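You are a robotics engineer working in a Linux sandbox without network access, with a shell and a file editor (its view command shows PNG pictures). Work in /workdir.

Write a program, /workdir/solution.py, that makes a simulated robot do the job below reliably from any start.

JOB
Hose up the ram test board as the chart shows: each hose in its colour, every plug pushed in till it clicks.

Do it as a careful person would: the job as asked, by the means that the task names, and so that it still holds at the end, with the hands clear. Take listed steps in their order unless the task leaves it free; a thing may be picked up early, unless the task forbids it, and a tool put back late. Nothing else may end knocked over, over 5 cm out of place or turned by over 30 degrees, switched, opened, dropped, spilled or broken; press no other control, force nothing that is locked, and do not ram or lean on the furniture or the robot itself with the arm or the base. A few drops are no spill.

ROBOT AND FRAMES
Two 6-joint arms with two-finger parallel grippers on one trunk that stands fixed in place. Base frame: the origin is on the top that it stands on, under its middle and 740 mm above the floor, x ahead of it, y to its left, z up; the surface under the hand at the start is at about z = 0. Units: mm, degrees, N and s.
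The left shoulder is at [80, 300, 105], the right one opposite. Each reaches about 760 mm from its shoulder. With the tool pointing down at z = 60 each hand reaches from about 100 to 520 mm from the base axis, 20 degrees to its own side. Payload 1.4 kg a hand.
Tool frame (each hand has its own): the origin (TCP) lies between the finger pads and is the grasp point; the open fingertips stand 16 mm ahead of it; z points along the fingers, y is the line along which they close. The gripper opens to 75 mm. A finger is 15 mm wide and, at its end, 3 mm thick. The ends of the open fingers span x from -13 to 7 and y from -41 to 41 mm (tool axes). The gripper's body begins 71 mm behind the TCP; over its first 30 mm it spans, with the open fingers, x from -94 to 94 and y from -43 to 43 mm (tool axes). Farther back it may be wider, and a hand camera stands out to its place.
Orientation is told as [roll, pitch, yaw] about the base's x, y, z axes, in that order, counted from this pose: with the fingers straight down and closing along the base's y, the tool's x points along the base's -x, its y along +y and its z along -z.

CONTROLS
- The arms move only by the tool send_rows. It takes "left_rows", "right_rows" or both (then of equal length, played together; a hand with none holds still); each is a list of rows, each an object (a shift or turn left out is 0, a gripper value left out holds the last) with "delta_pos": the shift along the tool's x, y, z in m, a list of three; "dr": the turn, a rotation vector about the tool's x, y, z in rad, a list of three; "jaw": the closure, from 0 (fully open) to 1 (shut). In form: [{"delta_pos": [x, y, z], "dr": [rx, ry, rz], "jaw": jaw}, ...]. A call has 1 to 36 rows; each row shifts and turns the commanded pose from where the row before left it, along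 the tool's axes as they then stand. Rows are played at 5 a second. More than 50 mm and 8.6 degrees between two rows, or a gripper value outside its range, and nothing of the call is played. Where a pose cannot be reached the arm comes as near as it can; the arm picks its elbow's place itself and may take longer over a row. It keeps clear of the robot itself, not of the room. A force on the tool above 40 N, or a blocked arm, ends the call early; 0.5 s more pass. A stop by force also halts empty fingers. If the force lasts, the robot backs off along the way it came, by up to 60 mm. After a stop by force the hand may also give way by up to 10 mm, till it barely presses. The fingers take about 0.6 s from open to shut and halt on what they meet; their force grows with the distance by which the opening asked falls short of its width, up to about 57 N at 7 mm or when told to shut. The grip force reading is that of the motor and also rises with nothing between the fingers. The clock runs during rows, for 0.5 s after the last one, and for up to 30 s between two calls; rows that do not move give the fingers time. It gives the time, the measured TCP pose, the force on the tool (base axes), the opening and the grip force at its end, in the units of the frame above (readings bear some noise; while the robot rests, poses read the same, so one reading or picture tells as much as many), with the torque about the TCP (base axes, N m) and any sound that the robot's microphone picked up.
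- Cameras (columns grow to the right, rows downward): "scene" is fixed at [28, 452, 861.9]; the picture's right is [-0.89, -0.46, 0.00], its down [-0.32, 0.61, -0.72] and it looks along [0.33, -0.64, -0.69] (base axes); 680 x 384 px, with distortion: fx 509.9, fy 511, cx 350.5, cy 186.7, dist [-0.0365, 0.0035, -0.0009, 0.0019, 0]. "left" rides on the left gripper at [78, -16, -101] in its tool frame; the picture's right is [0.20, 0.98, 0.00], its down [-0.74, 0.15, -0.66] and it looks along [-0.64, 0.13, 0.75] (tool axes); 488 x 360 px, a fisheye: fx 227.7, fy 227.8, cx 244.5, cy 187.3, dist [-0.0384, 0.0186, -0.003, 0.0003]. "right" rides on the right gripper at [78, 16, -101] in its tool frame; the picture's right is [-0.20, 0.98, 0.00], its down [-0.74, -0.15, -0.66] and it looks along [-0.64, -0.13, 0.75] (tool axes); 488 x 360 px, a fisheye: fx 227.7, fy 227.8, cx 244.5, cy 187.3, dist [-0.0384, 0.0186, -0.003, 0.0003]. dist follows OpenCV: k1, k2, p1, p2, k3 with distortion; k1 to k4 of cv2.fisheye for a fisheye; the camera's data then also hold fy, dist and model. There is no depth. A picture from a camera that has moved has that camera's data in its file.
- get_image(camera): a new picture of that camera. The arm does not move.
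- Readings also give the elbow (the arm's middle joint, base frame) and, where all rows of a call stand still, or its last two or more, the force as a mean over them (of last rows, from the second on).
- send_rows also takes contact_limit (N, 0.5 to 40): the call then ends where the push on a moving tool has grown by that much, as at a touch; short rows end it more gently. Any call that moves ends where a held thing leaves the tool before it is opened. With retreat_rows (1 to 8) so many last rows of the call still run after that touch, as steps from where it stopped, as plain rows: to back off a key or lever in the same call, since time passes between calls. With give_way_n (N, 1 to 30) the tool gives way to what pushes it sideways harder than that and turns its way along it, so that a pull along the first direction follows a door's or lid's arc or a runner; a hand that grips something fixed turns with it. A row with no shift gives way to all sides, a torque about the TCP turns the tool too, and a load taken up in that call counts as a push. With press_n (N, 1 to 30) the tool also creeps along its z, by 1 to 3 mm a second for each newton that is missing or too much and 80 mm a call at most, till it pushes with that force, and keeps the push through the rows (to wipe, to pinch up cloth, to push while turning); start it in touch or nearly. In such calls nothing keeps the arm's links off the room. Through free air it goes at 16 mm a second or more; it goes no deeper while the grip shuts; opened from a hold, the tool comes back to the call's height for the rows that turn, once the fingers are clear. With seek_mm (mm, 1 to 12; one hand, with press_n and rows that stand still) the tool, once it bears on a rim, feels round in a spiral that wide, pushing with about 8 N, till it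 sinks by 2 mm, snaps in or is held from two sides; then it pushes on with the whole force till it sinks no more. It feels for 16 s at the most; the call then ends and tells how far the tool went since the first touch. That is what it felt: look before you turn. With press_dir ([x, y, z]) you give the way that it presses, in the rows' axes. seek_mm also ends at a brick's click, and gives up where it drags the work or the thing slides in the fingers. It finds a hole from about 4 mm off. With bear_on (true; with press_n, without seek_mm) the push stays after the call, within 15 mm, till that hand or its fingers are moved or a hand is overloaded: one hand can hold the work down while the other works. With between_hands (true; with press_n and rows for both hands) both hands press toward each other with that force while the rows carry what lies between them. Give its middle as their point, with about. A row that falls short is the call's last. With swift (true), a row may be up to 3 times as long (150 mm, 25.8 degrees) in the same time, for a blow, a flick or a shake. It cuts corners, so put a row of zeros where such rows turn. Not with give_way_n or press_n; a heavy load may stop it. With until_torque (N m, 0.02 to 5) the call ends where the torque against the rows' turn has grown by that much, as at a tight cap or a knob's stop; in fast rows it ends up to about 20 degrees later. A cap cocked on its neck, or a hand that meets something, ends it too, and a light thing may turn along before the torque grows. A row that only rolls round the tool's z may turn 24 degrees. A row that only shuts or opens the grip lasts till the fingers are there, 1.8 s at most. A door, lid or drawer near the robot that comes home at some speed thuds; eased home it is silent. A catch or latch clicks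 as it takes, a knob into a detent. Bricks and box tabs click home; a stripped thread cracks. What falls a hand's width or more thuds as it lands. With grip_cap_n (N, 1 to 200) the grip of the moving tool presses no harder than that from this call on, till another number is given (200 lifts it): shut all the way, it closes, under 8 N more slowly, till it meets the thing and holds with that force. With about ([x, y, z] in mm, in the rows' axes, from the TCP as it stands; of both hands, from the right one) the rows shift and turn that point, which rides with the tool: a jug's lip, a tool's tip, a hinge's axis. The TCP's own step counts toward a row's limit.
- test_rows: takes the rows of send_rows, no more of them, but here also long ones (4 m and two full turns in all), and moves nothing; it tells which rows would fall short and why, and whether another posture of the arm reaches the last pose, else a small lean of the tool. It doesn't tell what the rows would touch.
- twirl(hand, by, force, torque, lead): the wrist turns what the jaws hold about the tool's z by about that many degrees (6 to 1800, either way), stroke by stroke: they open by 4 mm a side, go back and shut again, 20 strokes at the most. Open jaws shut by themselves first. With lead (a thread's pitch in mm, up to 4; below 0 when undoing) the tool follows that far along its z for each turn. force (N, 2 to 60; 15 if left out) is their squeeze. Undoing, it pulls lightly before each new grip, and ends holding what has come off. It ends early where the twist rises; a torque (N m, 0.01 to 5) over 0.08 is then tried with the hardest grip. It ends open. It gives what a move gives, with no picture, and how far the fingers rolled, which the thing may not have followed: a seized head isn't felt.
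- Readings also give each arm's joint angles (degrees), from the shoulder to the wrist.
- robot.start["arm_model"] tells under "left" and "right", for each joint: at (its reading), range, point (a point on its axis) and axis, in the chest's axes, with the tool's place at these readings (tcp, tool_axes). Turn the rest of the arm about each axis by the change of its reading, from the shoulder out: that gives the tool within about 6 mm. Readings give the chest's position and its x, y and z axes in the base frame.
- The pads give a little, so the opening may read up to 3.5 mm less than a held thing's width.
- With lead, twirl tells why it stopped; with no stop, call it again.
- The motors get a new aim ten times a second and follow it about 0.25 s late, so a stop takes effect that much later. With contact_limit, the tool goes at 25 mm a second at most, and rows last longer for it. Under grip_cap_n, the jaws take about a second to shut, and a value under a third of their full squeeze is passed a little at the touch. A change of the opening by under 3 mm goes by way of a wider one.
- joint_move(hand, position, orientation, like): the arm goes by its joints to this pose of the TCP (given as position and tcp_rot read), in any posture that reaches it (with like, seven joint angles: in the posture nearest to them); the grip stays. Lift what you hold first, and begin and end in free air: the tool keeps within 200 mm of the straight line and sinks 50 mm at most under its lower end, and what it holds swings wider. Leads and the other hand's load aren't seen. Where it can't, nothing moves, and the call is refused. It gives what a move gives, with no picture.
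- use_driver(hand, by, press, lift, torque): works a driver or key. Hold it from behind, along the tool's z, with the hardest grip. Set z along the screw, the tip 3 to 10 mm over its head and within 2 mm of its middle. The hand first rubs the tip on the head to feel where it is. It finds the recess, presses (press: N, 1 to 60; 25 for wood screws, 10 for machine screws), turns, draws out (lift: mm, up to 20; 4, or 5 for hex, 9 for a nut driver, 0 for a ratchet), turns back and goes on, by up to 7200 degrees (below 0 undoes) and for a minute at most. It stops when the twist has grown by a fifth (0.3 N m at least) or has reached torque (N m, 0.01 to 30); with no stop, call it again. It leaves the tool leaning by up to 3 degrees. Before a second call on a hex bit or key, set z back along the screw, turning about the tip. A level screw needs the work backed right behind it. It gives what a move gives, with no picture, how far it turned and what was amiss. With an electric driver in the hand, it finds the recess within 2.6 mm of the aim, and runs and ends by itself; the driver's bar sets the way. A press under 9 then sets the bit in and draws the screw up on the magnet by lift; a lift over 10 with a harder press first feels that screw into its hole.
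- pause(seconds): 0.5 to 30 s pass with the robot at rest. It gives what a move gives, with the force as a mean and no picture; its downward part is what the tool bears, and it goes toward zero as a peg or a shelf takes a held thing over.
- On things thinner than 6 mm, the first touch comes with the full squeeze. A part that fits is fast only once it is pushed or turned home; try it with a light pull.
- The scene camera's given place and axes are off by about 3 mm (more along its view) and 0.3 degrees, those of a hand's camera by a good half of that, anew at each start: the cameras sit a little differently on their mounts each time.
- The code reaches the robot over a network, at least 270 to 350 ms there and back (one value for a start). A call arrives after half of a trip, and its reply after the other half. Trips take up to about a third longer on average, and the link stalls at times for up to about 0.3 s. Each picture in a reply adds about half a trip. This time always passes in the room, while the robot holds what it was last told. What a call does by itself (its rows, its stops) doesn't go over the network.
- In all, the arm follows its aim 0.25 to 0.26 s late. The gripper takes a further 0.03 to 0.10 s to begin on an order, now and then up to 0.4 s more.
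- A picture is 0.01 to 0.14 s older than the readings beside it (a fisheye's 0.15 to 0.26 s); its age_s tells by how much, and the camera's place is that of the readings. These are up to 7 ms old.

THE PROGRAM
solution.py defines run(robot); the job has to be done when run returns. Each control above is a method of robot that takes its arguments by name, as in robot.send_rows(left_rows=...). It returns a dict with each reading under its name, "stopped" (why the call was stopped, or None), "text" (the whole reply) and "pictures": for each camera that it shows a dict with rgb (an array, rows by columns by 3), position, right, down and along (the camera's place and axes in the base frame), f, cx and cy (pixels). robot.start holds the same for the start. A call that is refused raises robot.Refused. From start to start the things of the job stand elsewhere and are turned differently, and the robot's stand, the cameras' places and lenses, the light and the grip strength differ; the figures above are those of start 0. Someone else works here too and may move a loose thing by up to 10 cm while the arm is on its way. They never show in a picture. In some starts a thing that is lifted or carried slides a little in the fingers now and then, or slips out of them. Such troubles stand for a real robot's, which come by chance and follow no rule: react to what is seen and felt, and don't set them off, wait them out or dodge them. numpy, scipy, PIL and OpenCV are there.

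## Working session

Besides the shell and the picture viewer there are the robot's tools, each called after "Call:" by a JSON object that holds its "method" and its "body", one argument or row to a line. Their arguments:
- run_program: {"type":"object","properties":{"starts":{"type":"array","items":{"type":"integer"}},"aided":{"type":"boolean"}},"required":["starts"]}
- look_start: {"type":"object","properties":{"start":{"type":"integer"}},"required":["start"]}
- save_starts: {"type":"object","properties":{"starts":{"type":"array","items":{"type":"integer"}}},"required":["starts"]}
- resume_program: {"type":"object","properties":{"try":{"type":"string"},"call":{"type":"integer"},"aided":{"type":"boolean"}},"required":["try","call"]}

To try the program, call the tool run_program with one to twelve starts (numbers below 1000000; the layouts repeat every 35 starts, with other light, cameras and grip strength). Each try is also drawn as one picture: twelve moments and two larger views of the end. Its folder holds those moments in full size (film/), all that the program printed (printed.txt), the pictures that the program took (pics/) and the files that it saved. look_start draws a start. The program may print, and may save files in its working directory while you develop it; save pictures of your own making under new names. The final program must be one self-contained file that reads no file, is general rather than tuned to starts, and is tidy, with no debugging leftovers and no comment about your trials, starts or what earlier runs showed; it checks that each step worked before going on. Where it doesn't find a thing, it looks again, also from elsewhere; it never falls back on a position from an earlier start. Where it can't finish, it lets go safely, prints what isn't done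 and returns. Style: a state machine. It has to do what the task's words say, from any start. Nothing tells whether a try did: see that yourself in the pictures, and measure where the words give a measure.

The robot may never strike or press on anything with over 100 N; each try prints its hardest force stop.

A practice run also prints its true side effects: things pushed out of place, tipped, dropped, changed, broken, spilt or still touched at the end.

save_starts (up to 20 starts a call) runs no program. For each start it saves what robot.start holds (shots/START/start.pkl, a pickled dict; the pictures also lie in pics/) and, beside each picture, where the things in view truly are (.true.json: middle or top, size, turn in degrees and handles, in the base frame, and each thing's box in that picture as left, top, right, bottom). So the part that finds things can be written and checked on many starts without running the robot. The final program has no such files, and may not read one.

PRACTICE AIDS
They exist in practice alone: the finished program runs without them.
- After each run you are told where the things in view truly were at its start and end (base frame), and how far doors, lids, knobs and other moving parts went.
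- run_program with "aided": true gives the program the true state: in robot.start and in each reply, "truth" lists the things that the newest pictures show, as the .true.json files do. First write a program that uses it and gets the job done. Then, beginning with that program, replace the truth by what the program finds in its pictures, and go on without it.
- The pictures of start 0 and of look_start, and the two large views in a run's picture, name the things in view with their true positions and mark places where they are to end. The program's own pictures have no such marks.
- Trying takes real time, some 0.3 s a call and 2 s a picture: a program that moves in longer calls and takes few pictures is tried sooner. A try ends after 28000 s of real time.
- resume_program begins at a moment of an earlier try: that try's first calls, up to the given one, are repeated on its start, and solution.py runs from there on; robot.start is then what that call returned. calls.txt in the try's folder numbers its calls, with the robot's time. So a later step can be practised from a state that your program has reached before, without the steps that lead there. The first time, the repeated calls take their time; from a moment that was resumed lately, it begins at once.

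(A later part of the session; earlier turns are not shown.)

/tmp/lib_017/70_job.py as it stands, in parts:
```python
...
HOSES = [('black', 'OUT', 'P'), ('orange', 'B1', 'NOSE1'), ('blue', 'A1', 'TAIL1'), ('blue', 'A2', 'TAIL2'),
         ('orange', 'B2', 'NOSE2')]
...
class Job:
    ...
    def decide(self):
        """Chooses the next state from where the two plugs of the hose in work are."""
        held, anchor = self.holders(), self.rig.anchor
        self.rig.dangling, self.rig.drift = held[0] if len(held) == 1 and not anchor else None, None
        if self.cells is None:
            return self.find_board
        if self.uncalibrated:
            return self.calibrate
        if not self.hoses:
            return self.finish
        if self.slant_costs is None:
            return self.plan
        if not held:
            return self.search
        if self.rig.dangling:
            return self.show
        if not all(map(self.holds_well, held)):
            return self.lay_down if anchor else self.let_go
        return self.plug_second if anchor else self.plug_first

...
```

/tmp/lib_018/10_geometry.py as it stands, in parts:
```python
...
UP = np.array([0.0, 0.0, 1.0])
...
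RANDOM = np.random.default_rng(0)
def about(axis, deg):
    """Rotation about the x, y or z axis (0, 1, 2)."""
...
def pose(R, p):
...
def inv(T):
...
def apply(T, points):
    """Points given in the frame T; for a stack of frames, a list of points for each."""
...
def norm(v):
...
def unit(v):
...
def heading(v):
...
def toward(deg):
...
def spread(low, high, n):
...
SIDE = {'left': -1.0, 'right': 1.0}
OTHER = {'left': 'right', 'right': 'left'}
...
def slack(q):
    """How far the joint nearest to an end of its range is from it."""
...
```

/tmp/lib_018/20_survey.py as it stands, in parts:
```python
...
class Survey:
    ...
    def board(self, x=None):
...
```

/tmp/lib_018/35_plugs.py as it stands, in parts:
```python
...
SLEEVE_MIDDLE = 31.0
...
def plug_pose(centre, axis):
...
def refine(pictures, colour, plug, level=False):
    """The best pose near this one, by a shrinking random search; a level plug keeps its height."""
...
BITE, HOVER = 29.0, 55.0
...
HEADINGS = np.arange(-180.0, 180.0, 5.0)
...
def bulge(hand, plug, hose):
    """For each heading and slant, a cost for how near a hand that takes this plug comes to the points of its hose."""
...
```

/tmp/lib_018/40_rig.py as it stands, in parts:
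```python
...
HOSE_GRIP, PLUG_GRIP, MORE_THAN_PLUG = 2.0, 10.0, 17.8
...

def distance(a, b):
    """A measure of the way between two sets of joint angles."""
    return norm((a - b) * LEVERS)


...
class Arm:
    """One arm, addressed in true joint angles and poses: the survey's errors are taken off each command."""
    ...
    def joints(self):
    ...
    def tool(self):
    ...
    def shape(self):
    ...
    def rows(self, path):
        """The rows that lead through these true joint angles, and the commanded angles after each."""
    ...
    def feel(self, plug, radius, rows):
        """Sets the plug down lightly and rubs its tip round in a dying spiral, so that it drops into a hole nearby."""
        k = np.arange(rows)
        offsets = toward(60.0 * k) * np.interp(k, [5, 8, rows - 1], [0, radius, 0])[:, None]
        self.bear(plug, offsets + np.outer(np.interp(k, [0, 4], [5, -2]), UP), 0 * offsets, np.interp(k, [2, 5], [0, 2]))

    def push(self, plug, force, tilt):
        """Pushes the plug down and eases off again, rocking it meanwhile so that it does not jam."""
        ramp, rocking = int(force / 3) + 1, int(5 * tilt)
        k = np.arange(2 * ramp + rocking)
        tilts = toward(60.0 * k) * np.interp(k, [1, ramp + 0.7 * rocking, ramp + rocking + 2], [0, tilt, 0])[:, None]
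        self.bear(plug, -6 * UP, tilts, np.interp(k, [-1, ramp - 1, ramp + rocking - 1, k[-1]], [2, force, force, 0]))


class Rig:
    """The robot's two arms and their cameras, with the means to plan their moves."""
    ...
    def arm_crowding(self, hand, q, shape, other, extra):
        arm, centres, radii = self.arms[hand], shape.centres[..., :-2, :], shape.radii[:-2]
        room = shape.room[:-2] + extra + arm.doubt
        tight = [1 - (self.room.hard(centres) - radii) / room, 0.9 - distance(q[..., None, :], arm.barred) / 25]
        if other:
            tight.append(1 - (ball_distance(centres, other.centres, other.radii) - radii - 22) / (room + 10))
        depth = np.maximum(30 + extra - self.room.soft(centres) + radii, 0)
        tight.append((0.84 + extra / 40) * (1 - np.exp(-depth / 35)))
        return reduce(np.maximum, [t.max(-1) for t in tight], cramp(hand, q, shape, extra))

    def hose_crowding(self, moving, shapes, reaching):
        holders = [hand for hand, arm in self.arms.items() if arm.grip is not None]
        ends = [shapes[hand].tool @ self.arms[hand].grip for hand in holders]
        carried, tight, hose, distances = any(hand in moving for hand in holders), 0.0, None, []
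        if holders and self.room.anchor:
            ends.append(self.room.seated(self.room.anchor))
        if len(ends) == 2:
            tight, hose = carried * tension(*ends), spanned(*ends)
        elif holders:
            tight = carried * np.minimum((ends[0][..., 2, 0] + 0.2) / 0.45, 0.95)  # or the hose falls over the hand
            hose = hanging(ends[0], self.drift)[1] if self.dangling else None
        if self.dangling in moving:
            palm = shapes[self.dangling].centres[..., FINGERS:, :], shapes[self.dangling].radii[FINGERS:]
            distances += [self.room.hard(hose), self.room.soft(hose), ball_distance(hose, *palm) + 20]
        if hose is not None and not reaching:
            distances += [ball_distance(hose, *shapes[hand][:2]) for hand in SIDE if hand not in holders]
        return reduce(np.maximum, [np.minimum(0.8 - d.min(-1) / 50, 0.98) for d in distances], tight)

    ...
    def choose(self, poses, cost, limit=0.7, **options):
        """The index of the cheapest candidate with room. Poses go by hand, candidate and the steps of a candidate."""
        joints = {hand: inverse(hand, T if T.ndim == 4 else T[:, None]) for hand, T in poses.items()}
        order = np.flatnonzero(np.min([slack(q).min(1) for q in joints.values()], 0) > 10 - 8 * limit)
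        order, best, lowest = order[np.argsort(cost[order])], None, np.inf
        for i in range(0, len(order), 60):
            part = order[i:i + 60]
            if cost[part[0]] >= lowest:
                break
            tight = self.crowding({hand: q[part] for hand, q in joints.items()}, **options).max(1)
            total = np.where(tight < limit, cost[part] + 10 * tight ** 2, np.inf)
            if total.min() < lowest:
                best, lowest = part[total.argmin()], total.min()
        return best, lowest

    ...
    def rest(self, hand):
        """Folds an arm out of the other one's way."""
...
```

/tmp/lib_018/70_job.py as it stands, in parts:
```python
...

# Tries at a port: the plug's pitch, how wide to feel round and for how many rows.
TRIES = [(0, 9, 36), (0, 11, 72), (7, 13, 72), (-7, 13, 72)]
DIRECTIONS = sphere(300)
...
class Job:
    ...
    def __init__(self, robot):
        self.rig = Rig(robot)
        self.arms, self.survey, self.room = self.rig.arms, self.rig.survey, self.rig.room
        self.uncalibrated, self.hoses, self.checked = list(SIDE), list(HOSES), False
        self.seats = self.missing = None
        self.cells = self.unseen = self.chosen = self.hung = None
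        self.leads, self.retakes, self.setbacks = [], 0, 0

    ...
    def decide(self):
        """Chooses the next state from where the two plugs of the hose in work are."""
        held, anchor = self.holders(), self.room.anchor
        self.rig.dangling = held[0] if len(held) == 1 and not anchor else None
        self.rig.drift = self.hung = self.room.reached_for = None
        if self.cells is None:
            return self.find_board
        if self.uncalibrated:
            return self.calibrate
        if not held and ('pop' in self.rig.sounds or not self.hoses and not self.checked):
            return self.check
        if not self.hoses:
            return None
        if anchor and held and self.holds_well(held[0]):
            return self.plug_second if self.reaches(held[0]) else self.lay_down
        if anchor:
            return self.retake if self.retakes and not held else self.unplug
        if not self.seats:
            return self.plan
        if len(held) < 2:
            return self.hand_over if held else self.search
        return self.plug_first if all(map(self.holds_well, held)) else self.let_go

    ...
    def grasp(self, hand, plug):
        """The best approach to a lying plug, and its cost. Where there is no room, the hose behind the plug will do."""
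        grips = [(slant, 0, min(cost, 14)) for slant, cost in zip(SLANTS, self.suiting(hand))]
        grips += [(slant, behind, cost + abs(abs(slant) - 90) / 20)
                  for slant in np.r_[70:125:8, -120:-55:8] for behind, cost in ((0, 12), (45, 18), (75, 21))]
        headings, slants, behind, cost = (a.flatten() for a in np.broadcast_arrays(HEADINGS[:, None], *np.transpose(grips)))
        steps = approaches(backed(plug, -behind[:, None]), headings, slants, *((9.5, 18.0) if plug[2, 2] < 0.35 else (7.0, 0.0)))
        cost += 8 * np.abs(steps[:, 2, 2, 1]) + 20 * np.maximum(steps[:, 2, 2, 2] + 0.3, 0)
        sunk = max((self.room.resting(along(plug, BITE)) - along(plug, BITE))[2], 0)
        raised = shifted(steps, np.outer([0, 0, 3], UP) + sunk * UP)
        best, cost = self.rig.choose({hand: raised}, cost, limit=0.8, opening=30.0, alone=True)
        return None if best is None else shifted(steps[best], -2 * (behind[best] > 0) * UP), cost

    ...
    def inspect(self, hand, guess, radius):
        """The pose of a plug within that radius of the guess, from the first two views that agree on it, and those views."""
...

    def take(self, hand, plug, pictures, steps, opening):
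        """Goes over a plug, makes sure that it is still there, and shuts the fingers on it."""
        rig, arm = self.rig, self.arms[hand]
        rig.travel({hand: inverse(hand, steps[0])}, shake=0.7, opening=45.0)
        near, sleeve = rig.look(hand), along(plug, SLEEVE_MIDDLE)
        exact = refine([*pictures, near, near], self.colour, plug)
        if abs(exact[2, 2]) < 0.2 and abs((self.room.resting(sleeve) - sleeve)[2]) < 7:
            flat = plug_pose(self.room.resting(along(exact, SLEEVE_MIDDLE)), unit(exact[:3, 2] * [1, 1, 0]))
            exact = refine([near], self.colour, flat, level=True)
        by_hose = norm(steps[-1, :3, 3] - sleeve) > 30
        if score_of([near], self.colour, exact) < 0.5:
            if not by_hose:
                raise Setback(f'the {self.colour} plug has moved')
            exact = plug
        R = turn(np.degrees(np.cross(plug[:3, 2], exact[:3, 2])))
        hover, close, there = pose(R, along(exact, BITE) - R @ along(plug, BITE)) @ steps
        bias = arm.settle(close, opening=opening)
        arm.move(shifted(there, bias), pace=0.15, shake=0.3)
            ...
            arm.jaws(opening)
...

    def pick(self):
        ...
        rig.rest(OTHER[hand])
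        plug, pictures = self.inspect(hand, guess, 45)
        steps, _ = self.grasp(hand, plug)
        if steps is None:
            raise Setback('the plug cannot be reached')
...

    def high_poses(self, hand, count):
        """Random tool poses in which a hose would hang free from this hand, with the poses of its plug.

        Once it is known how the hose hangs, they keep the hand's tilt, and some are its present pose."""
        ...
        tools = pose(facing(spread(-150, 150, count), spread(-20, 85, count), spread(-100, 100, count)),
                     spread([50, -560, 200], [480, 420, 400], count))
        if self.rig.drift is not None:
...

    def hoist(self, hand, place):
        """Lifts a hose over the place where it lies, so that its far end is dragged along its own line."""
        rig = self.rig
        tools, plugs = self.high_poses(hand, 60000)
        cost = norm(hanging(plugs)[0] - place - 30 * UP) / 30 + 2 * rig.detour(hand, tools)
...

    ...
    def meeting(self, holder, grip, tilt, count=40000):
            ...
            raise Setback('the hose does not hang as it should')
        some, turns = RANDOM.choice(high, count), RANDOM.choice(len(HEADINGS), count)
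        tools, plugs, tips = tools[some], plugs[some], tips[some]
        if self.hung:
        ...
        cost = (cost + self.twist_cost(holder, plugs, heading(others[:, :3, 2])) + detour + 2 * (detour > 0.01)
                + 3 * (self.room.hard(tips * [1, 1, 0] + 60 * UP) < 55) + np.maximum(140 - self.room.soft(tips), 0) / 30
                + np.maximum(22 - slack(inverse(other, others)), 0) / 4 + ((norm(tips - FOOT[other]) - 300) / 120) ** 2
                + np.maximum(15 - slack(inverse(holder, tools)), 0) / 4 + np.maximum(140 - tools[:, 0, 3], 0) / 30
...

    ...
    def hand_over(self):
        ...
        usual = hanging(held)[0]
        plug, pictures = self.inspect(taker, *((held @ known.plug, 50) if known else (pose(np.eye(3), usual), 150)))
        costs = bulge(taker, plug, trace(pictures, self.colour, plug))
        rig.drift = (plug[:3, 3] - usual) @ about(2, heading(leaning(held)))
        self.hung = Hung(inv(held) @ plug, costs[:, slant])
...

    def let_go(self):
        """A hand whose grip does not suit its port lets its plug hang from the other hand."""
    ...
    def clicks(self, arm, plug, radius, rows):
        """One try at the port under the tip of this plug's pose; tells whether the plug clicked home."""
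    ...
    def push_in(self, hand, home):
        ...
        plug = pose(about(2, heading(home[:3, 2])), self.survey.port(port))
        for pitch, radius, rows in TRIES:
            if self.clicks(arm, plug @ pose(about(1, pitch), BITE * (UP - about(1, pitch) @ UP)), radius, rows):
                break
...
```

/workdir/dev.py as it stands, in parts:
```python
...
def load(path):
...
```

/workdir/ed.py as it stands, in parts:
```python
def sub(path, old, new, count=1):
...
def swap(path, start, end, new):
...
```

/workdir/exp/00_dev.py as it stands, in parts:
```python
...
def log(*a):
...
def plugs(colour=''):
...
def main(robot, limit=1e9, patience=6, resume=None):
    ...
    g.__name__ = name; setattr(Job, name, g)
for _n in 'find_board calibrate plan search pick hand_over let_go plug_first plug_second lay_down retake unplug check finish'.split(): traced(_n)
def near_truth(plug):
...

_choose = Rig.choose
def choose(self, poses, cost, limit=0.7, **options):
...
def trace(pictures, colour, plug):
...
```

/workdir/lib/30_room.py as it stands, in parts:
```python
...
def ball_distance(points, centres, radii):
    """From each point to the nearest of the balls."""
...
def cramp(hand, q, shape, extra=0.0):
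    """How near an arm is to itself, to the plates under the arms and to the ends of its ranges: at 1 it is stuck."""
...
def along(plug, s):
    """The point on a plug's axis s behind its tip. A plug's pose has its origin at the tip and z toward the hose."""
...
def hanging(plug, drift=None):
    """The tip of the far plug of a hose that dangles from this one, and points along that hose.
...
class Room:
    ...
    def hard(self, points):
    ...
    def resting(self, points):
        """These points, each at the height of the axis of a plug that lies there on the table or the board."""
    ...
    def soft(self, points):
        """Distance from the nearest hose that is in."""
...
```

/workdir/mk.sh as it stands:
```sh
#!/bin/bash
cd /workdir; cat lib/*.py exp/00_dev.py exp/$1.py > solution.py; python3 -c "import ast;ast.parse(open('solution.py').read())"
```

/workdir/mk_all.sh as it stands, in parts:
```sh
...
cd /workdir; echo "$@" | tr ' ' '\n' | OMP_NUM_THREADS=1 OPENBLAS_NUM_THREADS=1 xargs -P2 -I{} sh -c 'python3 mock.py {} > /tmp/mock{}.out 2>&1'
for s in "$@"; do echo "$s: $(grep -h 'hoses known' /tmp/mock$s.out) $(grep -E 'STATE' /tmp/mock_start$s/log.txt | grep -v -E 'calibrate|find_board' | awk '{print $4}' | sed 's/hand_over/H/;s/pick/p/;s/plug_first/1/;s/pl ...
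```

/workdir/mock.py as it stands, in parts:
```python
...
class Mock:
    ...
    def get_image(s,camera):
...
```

```bash
cd /workdir; awk -F'[][ ]' '($2>=160 && $2<=215) || $2>=380' runs/018_start98/log.txt | cut -c1-250
```

```text
[160 621]    call send_rows  {'left hand out of reach, approached as far as the arm can': 'row 10 (row 10: the arm would meet the other arm; short by 6.0 mm and 1.0 degrees)', 'heard': 'pop'}
[160 621]    CUT left [ 84.  19.  65.  39.  94. -21.] tcp [ 147. -218.  274.] slack 45; crowd 0.90 hose 0.46 cramp -2.96 path [[77.0, 33.0, 68.0, 24.0, 85.0, -0.0], [84.0, 20.0, 65.0, 38.0, 95.0, -23.0], [88.0, 11.0, 63.0, 47.0, 101.0, -38.0], [83.0,
[160 621]   SETBACK unplug a move was cut short line [1730, 1511, 1087, 1963, 968] ['hoist', 'travel', 'play', 'play']
[160 621] STATE hand_over ('orange', 'NOSE1', 'B1') ['left'] 
[161 621]    REFUSED joint_move it found no way there; nothing moved
[161 621]    sync left [0. 0. 0. 0. 0. 0.] 0.0
[165 650]   inspect right [229.9  85.1  98. ] hd 0
[169 666]   found [173.9  38.7 140.1] off [-56.  -46.4  42.1] hd 49 tilt 36 scores [0.89, 0.9] truth orang [-1.9  0.3  0.9] tilt 30 yaw 48.0
[169 666]   held [163.7 -43.4 348.1] x_z -0.15 rise 7 drift [-80.3  27.8  46.6]
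[169 666]   approach cost 1.0 clear 16 bulge 67 slant 61 tight 0.02
[171 672]   exact [0.2 0.4 1.1] 1.6 [0.81, 0.83, 0.43, 0.43]
[171 672]   take right op 45.0 hd -263 
[171 672]   SETBACK hand_over the orange plug has moved line [1585, 1897, 1458] ['take', 'take']
[171 672] STATE hand_over ('orange', 'NOSE1', 'B1') ['left'] 
[174 694]   inspect right [231.9  94.8  82.1] hd 0
[178 708]   found [176.1  47.7 125.1] off [-55.8 -47.1  43. ] hd 53 tilt 37 scores [0.85, 0.84] truth orang [-1.1  0.3  0.9] tilt 30 yaw 50.0
[178 708]   held [167.9 -35.  330.4] x_z -0.15 rise 9 drift [-80.9  27.8  47.4]
[178 708]   approach cost 1.0 clear 17 bulge 72 slant 61 tight 0.09
[180 714]   exact [ 0.9 -0.5 -0. ] 2.0 [0.83, 0.82, 0.86, 0.86]
[186 731]   take right op 40.1 hd -259 
[186 731]   SETBACK hand_over the fingers did not shut on the plug alone line [1585, 1897, 1469] ['take', 'take']
[186 731] STATE hand_over ('orange', 'NOSE1', 'B1') ['left'] 
[189 751]   inspect right [305.6  81.6  86.6] hd 0
[193 767]   found [235.2  62.8 129.9] off [-70.4 -18.8  43.2] hd 27 tilt 37 scores [0.84, 0.88] truth orang [-1.2  0.2  2.1] tilt 31 yaw 26.0
[193 767]   held [192.6  -7.1 339.6] x_z -0.17 rise 7 drift [-80.7  27.1  46.5]
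[193 767]   approach cost 1.0 clear 17 bulge 73 slant 61 tight 0.00
[195 772]   exact [ 0.5 -0.9  0.3] 1.9 [0.83, 0.86, 0.88, 0.88]
[201 789]   take right op 40.3 hd 71 
[201 789]   SETBACK hand_over the fingers did not shut on the plug alone line [1585, 1897, 1469] ['take', 'take']
[201 789] STATE hand_over ('orange', 'NOSE1', 'B1') ['left'] 
[204 808]   inspect right [245.6  52.6 108.4] hd 0
[208 822]   found [177.5  86.9 180.3] off [-68.1  34.3  71.9] hd -1 tilt 34 scores [0.83, 0.64] truth orang [-1.5 -2.9  1.7] tilt 29 yaw 11.0
[208 822]   held [ 99.7  25.5 324.1] x_z -0.34 rise 37 drift [-74.   45.7  74.8]
[208 822]   approach cost 1.5 clear 16 bulge 45 slant 61 tight 0.00
[210 828]   exact [ 0.5 -1.8 -0.3] 2.6 [0.8, 0.6, 0.9, 0.9]
[215 844]   take right op 14.8 hd 60 slant 61 at [-5.5  0.   7.6] tipz 173.7 crowd 0.48
[215 844]   twist 153 holder at [ 99.3  25.4 324.7] rise 37 hd 28
[215 844] STATE plug_first ('orange', 'NOSE1', 'B1') ['left', 'right'] 
[215 844]   wait at [132.4  49.9 121.1] axis [-0.  -0.3  1. ] tension 0.00 hard 6@43 right [ 67. -12. 146.   1. 137.  36.] tcp [282. -64.  61.] slack 29; hard 10@0 left [ 37.  16.  78.  51.  75. -29.] tcp [409.  11. 184.] slack 37; crowd 0.37 hose 0.
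[383 1534]   inspect right [290.5  77.  139.3] hd 0
[387 1547]   found [274.6  -2.6 222.1] off [-15.8 -79.6  82.8] hd -180 tilt 43 scores [0.77, 0.74] truth blue  [ -6.6 -14.4   4.9] tilt 40 yaw 21.0
[387 1547]   held [159.    9.2 366.7] x_z -0.41 rise 29 drift [-35.1 -71.4  88.4]
[387 1547]   approach cost 0.7 clear 8 bulge 51 slant 55 tight 0.23
[389 1552]   exact [-0.7 -0.6 -2. ] 6.5 [0.6, 0.65, 0.84, 0.84]
[396 1572]   take right op 40.3 hd -225 
[396 1572]   SETBACK hand_over the fingers did not shut on the plug alone line [1585, 1897, 1469] ['take', 'take']
[396 1572] STATE hand_over ('blue', 'TAIL1', 'A1') ['left'] 
[399 1592]   inspect right [306.1  93.7 157.2] hd 0
[403 1605]   found [267.5  -8.9 248.9] off [ -38.6 -102.6   91.7] hd 137 tilt 42 scores [0.85, 0.7] truth blue  [-3.5 -1.1  1.1] tilt 43 yaw 1.0
[403 1605]   held [168.9  35.9 371.9] x_z -0.27 rise 37 drift [-66.2 -95.3  96.5]
[403 1605]   approach cost 5.7 clear 9 bulge 51 slant 61 tight 0.55
[405 1614]   exact [ 0.5  0.2 -0.3] 1.8 [0.85, 0.68, 0.27, 0.27]
[405 1614]   take right op 45.2 hd 15 
[405 1614]   SETBACK hand_over the blue plug has moved line [1585, 1897, 1458] ['take', 'take']
[405 1614] STATE hand_over ('blue', 'TAIL1', 'A1') ['left'] 
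[408 1636]   inspect right [325.9  72.4 150.3] hd 0
[416 1662]   lost; truth [([98, -154, 12], -166, 60), ([191, 38, 358], 56, 37), ([232, -38, 243], -41, 43), ([363, -235, 12], -38, 60)]
[416 1662]   SETBACK hand_over the blue plug is not where it was expected line [1576, 1883, 1443] ['inspect', 'inspect']
[416 1662] STATE hand_over ('blue', 'TAIL1', 'A1') ['left'] 
[419 1682]   inspect right [239.4  99.7  77. ] hd 0
[423 1700]   found [285.8  75.4 147.3] off [ 46.4 -24.2  70.3] hd -109 tilt 39 scores [0.8, 0.9] truth blue  [-2.8 -0.4  1.7] tilt 37 yaw 119.0
[423 1700]   held [159.7 -16.1 334.3] x_z -0.20 rise 2 drift [ 20.7 -47.7  76. ]
[423 1700]   approach cost 3.7 clear 14 bulge 68 slant 55 tight 0.54
[426 1715]   exact [-0.4 -0.4  0.1] 5.1 [0.72, 0.92, 0.37, 0.37]
[426 1715]   take right op 45.2 hd -251 
[426 1715]   SETBACK hand_over the blue plug has moved line [1585, 1897, 1458] ['take', 'take']
[426 1715] STATE hand_over ('blue', 'TAIL1', 'A1') ['left'] 
[431 1750]   inspect right [237.2  73.   97.7] hd 0
[435 1764]   found [223.4 120.4 134.9] off [-13.8  47.4  37.2] hd 55 tilt 37 scores [0.85, 0.8] truth blue  [-3.4 -2.4  2.1] tilt 37 yaw -102.0
[435 1764]   held [270.4 218.9 297.2] x_z -0.14 rise 47 drift [-32.  -27.4  40.4]
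[435 1764]   approach cost 6.5 clear 9 bulge 47 slant 61 tight 0.37
[437 1774]   exact [-0.6 -0.5  0.2] 0.3 [0.81, 0.79, 0.93, 0.93]
[444 1794]   take right op 39.9 hd 89 
[444 1794]   SETBACK hand_over the fingers did not shut on the plug alone line [1585, 1897, 1469] ['take', 'take']
[444 1794] STATE hand_over ('blue', 'TAIL1', 'A1') ['left'] 
[447 1814]   inspect right [270.   96.2  82. ] hd 0
[451 1828]   found [286.6 136.8 108.2] off [16.6 40.6 26.2] hd 36 tilt 33 scores [0.87, 0.9] truth blue  [-2.6 -0.8  2.8] tilt 35 yaw -122.0
[451 1828]   held [354.7 218.8 310.1] x_z -0.10 rise 23 drift [-32.4 -12.   29.9]
[451 1828]   approach cost 3.6 clear 2 bulge 34 slant 61 tight 0.12
[453 1837]   exact [ 0.5  0.5 -0.4] 0.3 [0.84, 0.9, 0.92, 0.92]
[458 1853]   take right op 13.3 hd -264 slant 61 at [-4.7  0.   8.5] tipz 102.7 crowd 0.10
[458 1853]   twist 0 holder at [354.7 218.8 309.3] rise 23 hd -142
[458 1853] STATE let_go ('blue', 'TAIL1', 'A1') ['left', 'right'] 
[462 1869] PLAN ['TAIL1', 'TAIL2', 'NOSE2'] ['right TAIL1 hd 75 c 6.0', 'left A1 hd -15 c 3.5']
[462 1869] STATE hand_over ('blue', 'TAIL1', 'A1') ['right'] 
[465 1890]   inspect left [312.6 116.6 106.6] hd 0
[468 1903] END left 3 real 3746 cpu 247
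```

```bash
cd /workdir; sed -n 178,190p runs/018_start98/calls.txt | cut -c1-300; ls runs/018_start98 runs/018_start98/film | head -60; cat q34.py; python3 - <<'E'
import pickle,numpy as np
np.set_printoptions(precision=1,suppress=True,linewidth=200)
D=pickle.load(open('/workdir/runs/018_start98/dq.pkl','rb')); print(len(D))
E
```

```text
178 714.0 s send_rows
179 714.4 s get_image
180 718.3 s send_rows
181 721.5 s send_rows
182 725.2 s send_rows
183 726.9 s send_rows
184 728.8 s send_rows
185 730.9 s send_rows
186 738.0 s send_rows
187 742.8 s send_rows
188 750.7 s pause
189 758.3 s send_rows
190 758.7 s get_image
runs/018_start98:
calls.txt
dq.pkl
film
film.png
log.txt
pics
pics.pkl
printed.txt
snap_100.pkl
snap_111.pkl
snap_125.pkl
snap_137.pkl
snap_146.pkl
snap_160.pkl
snap_171.pkl
snap_186.pkl
snap_201.pkl
snap_215.pkl
snap_228.pkl
snap_263.pkl
snap_272.pkl
snap_286.pkl
snap_299.pkl
snap_321.pkl
snap_332.pkl
snap_335.pkl
snap_337.pkl
snap_339.pkl
snap_341.pkl
snap_343.pkl
snap_354.pkl
snap_370.pkl
snap_376.pkl
snap_39.pkl
snap_396.pkl
snap_405.pkl
snap_41.pkl
snap_416.pkl
snap_426.pkl
snap_43.pkl
snap_444.pkl
snap_458.pkl
snap_462.pkl
snap_54.pkl
snap_67.pkl
snap_78.pkl
snap_89.pkl
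solution.py

runs/018_start98/film:
00_0s.png
01_60s.png
02_99s.png
03_172s.png
04_299s.png
05_420s.png
06_666s.png
07_874s.png
08_1084s.png
from dev import *
run=int(sys.argv[1]); ims=[]
for a in sys.argv[2:]:
    s,ns=a.split(':'); d=rundir(run,int(s))
    fs=sorted(glob.glob(d+'/pics/*.png'),key=lambda f:int(os.path.basename(f).split('_')[0]))[3:]
    by=dict(zip([int(l.split()[0]) for l in open(d+'/calls.txt') if 'get_image' in l],fs))
    for n in map(int,ns.split(',')):
        k=min(by,key=lambda m:abs(m-n)); ims.append(label(cv2.imread(by[k])[...,::-1].copy(),f'{s}:{k}'))
sheet(ims,3)
344
```

```bash
cd /workdir; python3 q34.py 18 98:171,180,195,389,405,426,437,453,210
```

```text
(no output)
```

View /workdir/view/a.png

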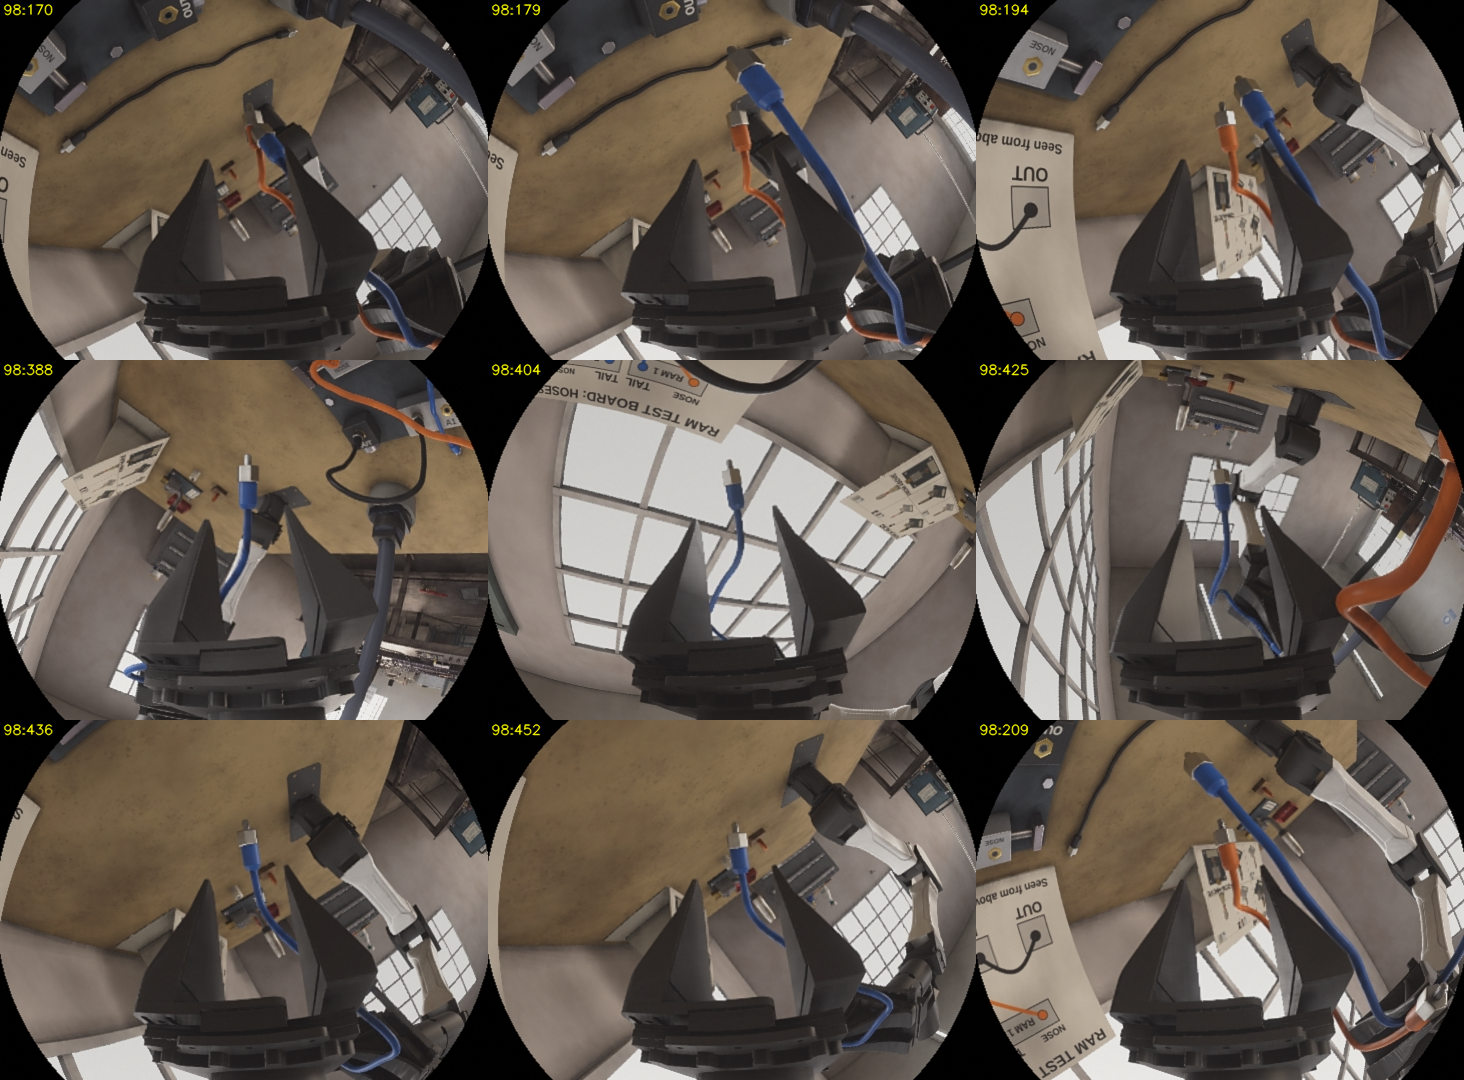

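```bash
cd /workdir; grep -l -E "slipped|slid " runs/*/log.txt | head -20; grep -h -E "call " runs/*/log.txt | sed -E 's/^\[[0-9 ]*\] *//; s/[0-9.]+/N/g' | cut -c1-150 | sort | uniq -c | sort -rn | head -20
```

```text
runs/012_start16/log.txt
runs/013_start39/log.txt
runs/016_start39/log.txt
     28 call send_rows  {'right hand out of reach, approached as far as the arm can': "row N (row N: the arm would meet the robot's body; short by N mm and N 
     16 call send_rows  {'heard': 'pop'}
     10 call send_rows stopped in row N (right hand): the arm was blocked; the commanded pose is now the measure {}
      9 call send_rows  {'left hand out of reach, approached as far as the arm can': "row N (row N: the arm would meet the robot's body; short by N mm and N d
      9    call N send_rows N None {'stops so far': 'N, the hardest at N N'}
      8 call send_rows  {'heard': 'thud'}
      6 call send_rows stopped in row N (left hand): the arm was blocked; the commanded pose is now the measured {}
      6 call send_rows  {'right hand out of reach, approached as far as the arm can': 'row N (row N: the arm would meet the other arm; short by N mm and N deg
      5 Traceback (most recent call last):
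      4 call send_rows  {'left hand out of reach, approached as far as the arm can': "row N (row N: the arm can't take that pose from this posture; short by N
      3 call send_rows stopped in row N (left hand): the force on the tool passed its limit at N N (the readings {}
      3 call send_rows  {'the right forearm leant on something, up to N N': ''}
      3 call send_rows  {'right hand out of reach, approached as far as the arm can': 'row N (row N: joint N at its end (N is at the shoulder); short by N mm 
      3    call N send_rows N stopped in row N (left hand): the force on the tool passed its limit at N N (the readings are from after the stop); the commande
      3    call N send_rows N stopped in row N (left hand): the force on the tool changed by as much as was asked; the commanded pose now lies on the row's li
      3    call N send_rows N stopped in row N (left hand): it sank and bears again, or is held from two sides; the commanded pose is now the measured one {'t
      2 call send_rows  {'right hand out of reach, approached as far as the arm can': "row N (row N: the arm can't take that pose from this posture; short by 
      2 call send_rows  {'heard': 'pop, pop'}
      1 call send_rows stopped in row N (right hand): it sank and bears again, or is held from two sides; the com {'right hand out of reach, approached as far
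      1 call send_rows stopped in row N (left hand): the held thing left the tool; the commanded pose is now the  {}
```

```bash
cd /workdir; python3 - <<'E'
from ed import *
# insertion
sub('lib/40_rig.py','''        offsets = toward(60.0 * k) * np.interp(k, [5, 8, rows - 1], [0, radius, 0])[:, None]
''','''        oval = (toward(60.0 * k) * [1.2, 0.9, 0]) @ about(2, heading(plug[:3, 0])).T  # the tip's place is least sure ahead
        offsets = oval * np.interp(k, [5, 8, rows - 1], [0, radius, 0])[:, None]
''')
sub('lib/40_rig.py','[2, force, force, 0]','[0, force, force, 0]')
sub('lib/70_job.py','''# Tries at a port: the plug's pitch, how wide to feel round and for how many rows.
TRIES = [(0, 9, 36), (0, 11, 72), (7, 13, 72), (-7, 13, 72)]''','''# Tries at a port: how far ahead to set the plug's tip, its pitch, how wide to feel round and for how many rows.
TRIES = [(1, 0, 9, 36), (5, -5, 9, 36), (-4, 4, 9, 36), (1, 0, 14, 72), (8, -7, 12, 72), (-7, 7, 12, 72)]''')
sub('lib/70_job.py','''        for pitch, radius, rows in TRIES:
            if self.clicks(arm, plug @ pose(about(1, pitch), BITE * (UP - about(1, pitch) @ UP)), radius, rows):''','''        for ahead, pitch, radius, rows in TRIES:
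            if self.clicks(arm, plug @ pose(about(1, pitch), [ahead, 0, 0]), radius, rows):''')
# hose grips
sub('lib/70_job.py','np.r_[70:125:8, -120:-55:8]','np.r_[54:125:8, -120:-55:8]')
# arm pointing back
sub('lib/40_rig.py','''        order = np.flatnonzero(np.min([slack(q)''','''        cost = cost + sum(np.maximum(q[:, 0, 0] - 100, 0) / 12 for q in joints.values())  # or an arm is hemmed in by the trunk
        order = np.flatnonzero(np.min([slack(q)''')
# dangling hose and arches
sub('lib/40_rig.py','''            distances += [self.room.hard(hose), self.room.soft(hose), ball_distance(hose, *palm) + 20]
''','''            distances += [self.room.hard(hose), ball_distance(hose, *palm) + 20]
            sway = np.linspace(0.15, 1, hose.shape[-2]) * (55 if self.drift is None else 25)
            tight = np.maximum(tight, yielding(self.room.soft(hose) - sway - 5))
''')
sub('lib/40_rig.py','''        depth = np.maximum(30 + extra - self.room.soft(centres) + radii, 0)
        tight.append((0.84 + extra / 40) * (1 - np.exp(-depth / 35)))
        return reduce(np.maximum, [t.max(-1) for t in tight], cramp(hand, q, shape, extra))
''','''        soft = (0.84 + extra / 40) * yielding(self.room.soft(centres) - radii - extra)
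        return reduce(np.maximum, [t.max(-1) for t in tight] + [soft], cramp(hand, q, shape, extra))
''')
sub('lib/40_rig.py','''def distance(a, b):''','''def yielding(gaps):
    """How tight the least of these gaps to a hose is; as a hose gives way, this stays under 1."""
    return 1 - np.exp(np.minimum(gaps.min(-1) - 30, 0) / 35)


def distance(a, b):''')
# levelling
swap('lib/70_job.py','        exact = refine([*pictures, near, near]','        by_hose =','''        exact = refine([*pictures, near, near], self.colour, plug)
        if exact[:3, 2] @ plug[:3, 2] < 0.97:  # one more view cannot overturn the axis
            exact = plug_pose(along(exact, SLEEVE_MIDDLE), plug[:3, 2])
        exact = self.levelled([near], exact, 0.2)
''')
sub('lib/70_job.py','''    def take(self, hand, plug''','''    def levelled(self, pictures, plug, slope):
        """The pose of a plug, given that it lies flat if it is about at the level of its ground and within that slope."""
        sleeve = along(plug, SLEEVE_MIDDLE)
        if abs(plug[2, 2]) > slope or norm(self.room.resting(sleeve) - sleeve) > 7:
            return plug
        return refine(pictures, self.colour, plug_pose(self.room.resting(sleeve), unit(plug[:3, 2] * [1, 1, 0])), level=True)

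    def take(self, hand, plug''')
sub('lib/70_job.py','''        plug, pictures = self.inspect(hand, guess, 45)
''','''        plug, pictures = self.inspect(hand, guess, 45)
        plug = self.levelled(pictures, plug, 0.35)
''')
E
grep -n "near, sleeve" -A14 lib/70_job.py
```

```text
266:        near, sleeve = rig.look(hand), along(plug, SLEEVE_MIDDLE)
267-        exact = refine([*pictures, near, near], self.colour, plug)
268-        if exact[:3, 2] @ plug[:3, 2] < 0.97:  # one more view cannot overturn the axis
269-            exact = plug_pose(along(exact, SLEEVE_MIDDLE), plug[:3, 2])
270-        exact = self.levelled([near], exact, 0.2)
271-        by_hose = norm(steps[-1, :3, 3] - sleeve) > 30
272-        if score_of([near], self.colour, exact) < 0.5:
273-            if not by_hose:
274-                raise Setback(f'the {self.colour} plug has moved')
275-            exact = plug
276-        R = turn(np.degrees(np.cross(plug[:3, 2], exact[:3, 2])))
277-        hover, close, there = pose(R, along(exact, BITE) - R @ along(plug, BITE)) @ steps
278-        bias = arm.settle(close, opening=opening)
279-        arm.move(shifted(there, bias), pace=0.15, shake=0.3)
280-        grip = squeezed(inv(arm.tool()) @ exact)
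```

```bash
cd /workdir; grep -H -B4 -E "slipped|slid " runs/*/log.txt | cut -c1-240 | head -50; grep -H -E "thud|left the tool" runs/*/log.txt | cut -c1-200
```

```text
runs/012_start16/log.txt-[61 222]   inspect right [ 176.4 -119.1   76.4] hd 0
runs/012_start16/log.txt-[65 236]   SETBACK hand_over the black plug is not where it was expected line [1281, 1476, 1184] ['inspect', 'inspect']
runs/012_start16/log.txt-[65 236] STATE hand_over ('black', 'OUT', 'P') ['left'] 
runs/012_start16/log.txt-[66 241]    call send_rows stopped in row 1 (left hand): the held thing left the tool; the commanded pose is now the  {}
runs/012_start16/log.txt:[66 241]   SETBACK hand_over the plug has slipped from the left hand line [1276, 924, 915, 798, 777] ['rest', 'travel', 'play', 'check_grips']
--
runs/013_start39/log.txt-[80 282]   press right P SNAP hd 55 crowd 0.00 from [-0.4  0.7  4.8] to [ 2.5  0.8 -7.7] turned [ 0.1 -3.7 -0.4] op 15.0 [[-0.7, -0.9, -6.0]] it sank and bears again, or 
runs/013_start39/log.txt-[82 286] STATE plug_second ('black', 'OUT', 'P') ['left'] P
runs/013_start39/log.txt-[89 328]   press left OUT no hd -35 crowd 0.00 from [ 1.2 -0.4  7.6] to [ 28.9   0.2 -10.8] turned [ 0.  -8.1 -2.1] op 12.2 [[8.7, -2.9, -6.3]] 
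runs/013_start39/log.txt-[94 356]   press left OUT no hd -29 crowd 0.00 from [-0.8  9.5  0.1] to [ 0.6  7.9 -4.6] turned [ 1.6 -9.1 -1.7] op 3.0 [[-5.0, 0.5, -5.4]] it sank and bears again, or 
runs/013_start39/log.txt:[94 356]   SETBACK plug_second the plug has slid through the left hand line [1416, 1379, 796] ['push_in', 'check_grips']
--
runs/016_start39/log.txt-[65 238] STATE hand_over ('black', 'OUT', 'P') ['left'] 
runs/016_start39/log.txt-[65 238]   inspect right [192.7 -84.5 126.9] hd 0
runs/016_start39/log.txt-[68 252]    call send_rows stopped in row 8 (left hand): the held thing left the tool; the commanded pose is now the  {'heard': 'thud, thud'}
runs/016_start39/log.txt-[68 252]   lost; truth [([156, -37, 9], -119, 81), ([459, -161, 51], -118, 92)]
runs/016_start39/log.txt:[68 252]   SETBACK hand_over the plug has slipped from the left hand line [1394, 1628, 1256, 1018, 981, 1682, 859, 837] ['inspect', 'inspect', 'view', 'travel', 'play', 'play', 'check_grips']
runs/012_start0/log.txt:[173 706]    call send_rows  {'heard': 'thud'}
runs/012_start16/log.txt:[66 241]    call send_rows stopped in row 1 (left hand): the held thing left the tool; the commanded pose is now the  {}
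runs/012_start3/log.txt:[93 368]    call send_rows  {'heard': 'thud'}
runs/012_start4/log.txt:[92 383]    call send_rows  {'heard': 'thud'}
runs/012_start7/log.txt:[95 406]    call send_rows  {'heard': 'thud'}
runs/016_start39/log.txt:[68 252]    call send_rows stopped in row 8 (left hand): the held thing left the tool; the commanded pose is now the  {'heard': 'thud, thud'}
runs/016_start40/log.txt:[202 795]    call send_rows  {'heard': 'thud'}
runs/016_start41/log.txt:[277 1003]    call send_rows  {'heard': 'thud'}
runs/016_start43/log.txt:[348 1283]    call send_rows  {'heard': 'thud'}
runs/016_start56/log.txt:[52 179]    call send_rows  {'heard': 'thud'}
```

```bash
cd /workdir; python3 - <<'E'
from ed import *
sub('lib/70_job.py','''    def high_poses(self, hand, count):
        """Random tool poses in which a hose would hang free from this hand, with the poses of its plug.
''','''    def high_poses(self, hand, count, level=0.0):
        """Random tool poses in which a hose would hang from this hand down to near that level, and its plug's poses.
''')
sub('lib/70_job.py','spread([50, -560, 200], [480, 420, 400], count))','spread([50, -560, 200], [480, 420, 400], count) + level * UP)')
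sub('lib/70_job.py','tools, plugs = self.high_poses(hand, 60000)','tools, plugs = self.high_poses(hand, 60000, place[2])')
sub('lib/70_job.py','''        some, turns = RANDOM.choice(high, count), RANDOM.choice(len(HEADINGS), count)
''','''        ways = np.linspace(hanging(self.arms[holder].plug())[0], tips, 8)[2:] * [1, 1, 0] + 120 * UP
        snags = np.maximum(140 - self.room.soft(tips), 0) + np.maximum(110 - self.room.soft(ways).min(0), 0)
        some, turns = RANDOM.choice(high, count), RANDOM.choice(len(HEADINGS), count)
''')
sub('lib/70_job.py',' + np.maximum(140 - self.room.soft(tips), 0) / 30\n',' + snags[some] / 30\n')
sub('lib/70_job.py','''        plug, pictures = self.inspect(taker, *((held @ known.plug, 50) if known else (pose(np.eye(3), usual), 150)))
        costs = bulge(taker, plug, trace(pictures, self.colour, plug))
''','''        self.caught = bool(self.room.links)
        plug, pictures = self.inspect(taker, *((held @ known.plug, 50) if known else (pose(np.eye(3), usual), 150)))
        self.caught = False
        hose = trace(pictures, self.colour, plug)
        costs = bulge(taker, plug, np.vstack([hose, np.linspace(hose[-1], along(held, 90), 10)]))
''')
sub('lib/70_job.py','''    def let_go(self):''','''    def lift_clear(self):
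        """Lifts the hose high over the board, as a far plug that is not found may have caught in a hose that is in."""
        holder, self.caught = self.rig.dangling, False
        self.rig.rest(OTHER[holder])
        self.hoist(holder, self.survey.board()[:3, 3] + 240 * UP)
        return self.decide

    def let_go(self):''')
sub('lib/70_job.py','''        if len(held) < 2:
            return self.hand_over if held else self.search
''','''        if not held:
            return self.search
        if len(held) == 1:
            return self.lift_clear if self.caught else self.hand_over
''')
sub('lib/70_job.py','self.uncalibrated, self.hoses, self.checked = list(SIDE), list(HOSES), False','self.uncalibrated, self.hoses = list(SIDE), list(HOSES)\n        self.checked = self.caught = False')
sub('exp/00_dev.py',"pick hand_over let_go","pick hand_over lift_clear let_go")
sub('exp/00_dev.py','''_choose = Rig.choose''','''_jaws = Arm.jaws
def jaws(self, opening):
    out = _jaws(self, opening)
    if not opening and not PLUG_GRIP < out < MORE_THAN_PLUG:
        SPY.get_image(camera=self.hand); T = self.tool(); log('  closure', out, 'truth in tool', [(apply(inv(T), t['centre']).round(), t['name'][:4]) for t in plugs() if norm(t['centre'] - T[:3, 3]) < 70])
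    return out
Arm.jaws = jaws
_choose = Rig.choose''')
sub('mk_all.sh',"s/let_go/LG/;","s/let_go/LG/;s/lift_clear/LC/;")
E
./mk.sh e8; cat > exp/em.py <<'E'

def run(robot): main(robot, 4000, 12)
E
./mk.sh em; time ./mk_all.sh 7 28 29 8
```

```text
7:  pH12pHLGH12pHLGH1LDRT2pHLGH12pHLGHH12CF [404 1399] END left 0 real 205 cpu 201
28:  pH12pH1LDRT2pHLGLGH12pHLGH12pH12CF [342 1170] END left 0 real 158 cpu 154
      1 SETBACK let_go there is no free way for the arm line [1635, 1095, 1871, 1090] ['travel', 'route', 'route']
29:  pHHLGH12pH12pHLGHH12pHLGH12pHLGHH12CF [408 1402] END left 0 real 171 cpu 169
8:  pH12pHLGH12pHLGH12pH12pHLGH12CF [352 1189] END left 0 real 145 cpu 143
real	5m52.988s
user	11m1.434s
sys	0m6.210s
```

```bash
cd /workdir; cat > exp/e9.py <<'E'

def run(robot): main(robot, 2500, 20)
E
./mk.sh e9; rm -rf /tmp/lib_019; cp -r lib /tmp/lib_019
```

```text
(no output)
```

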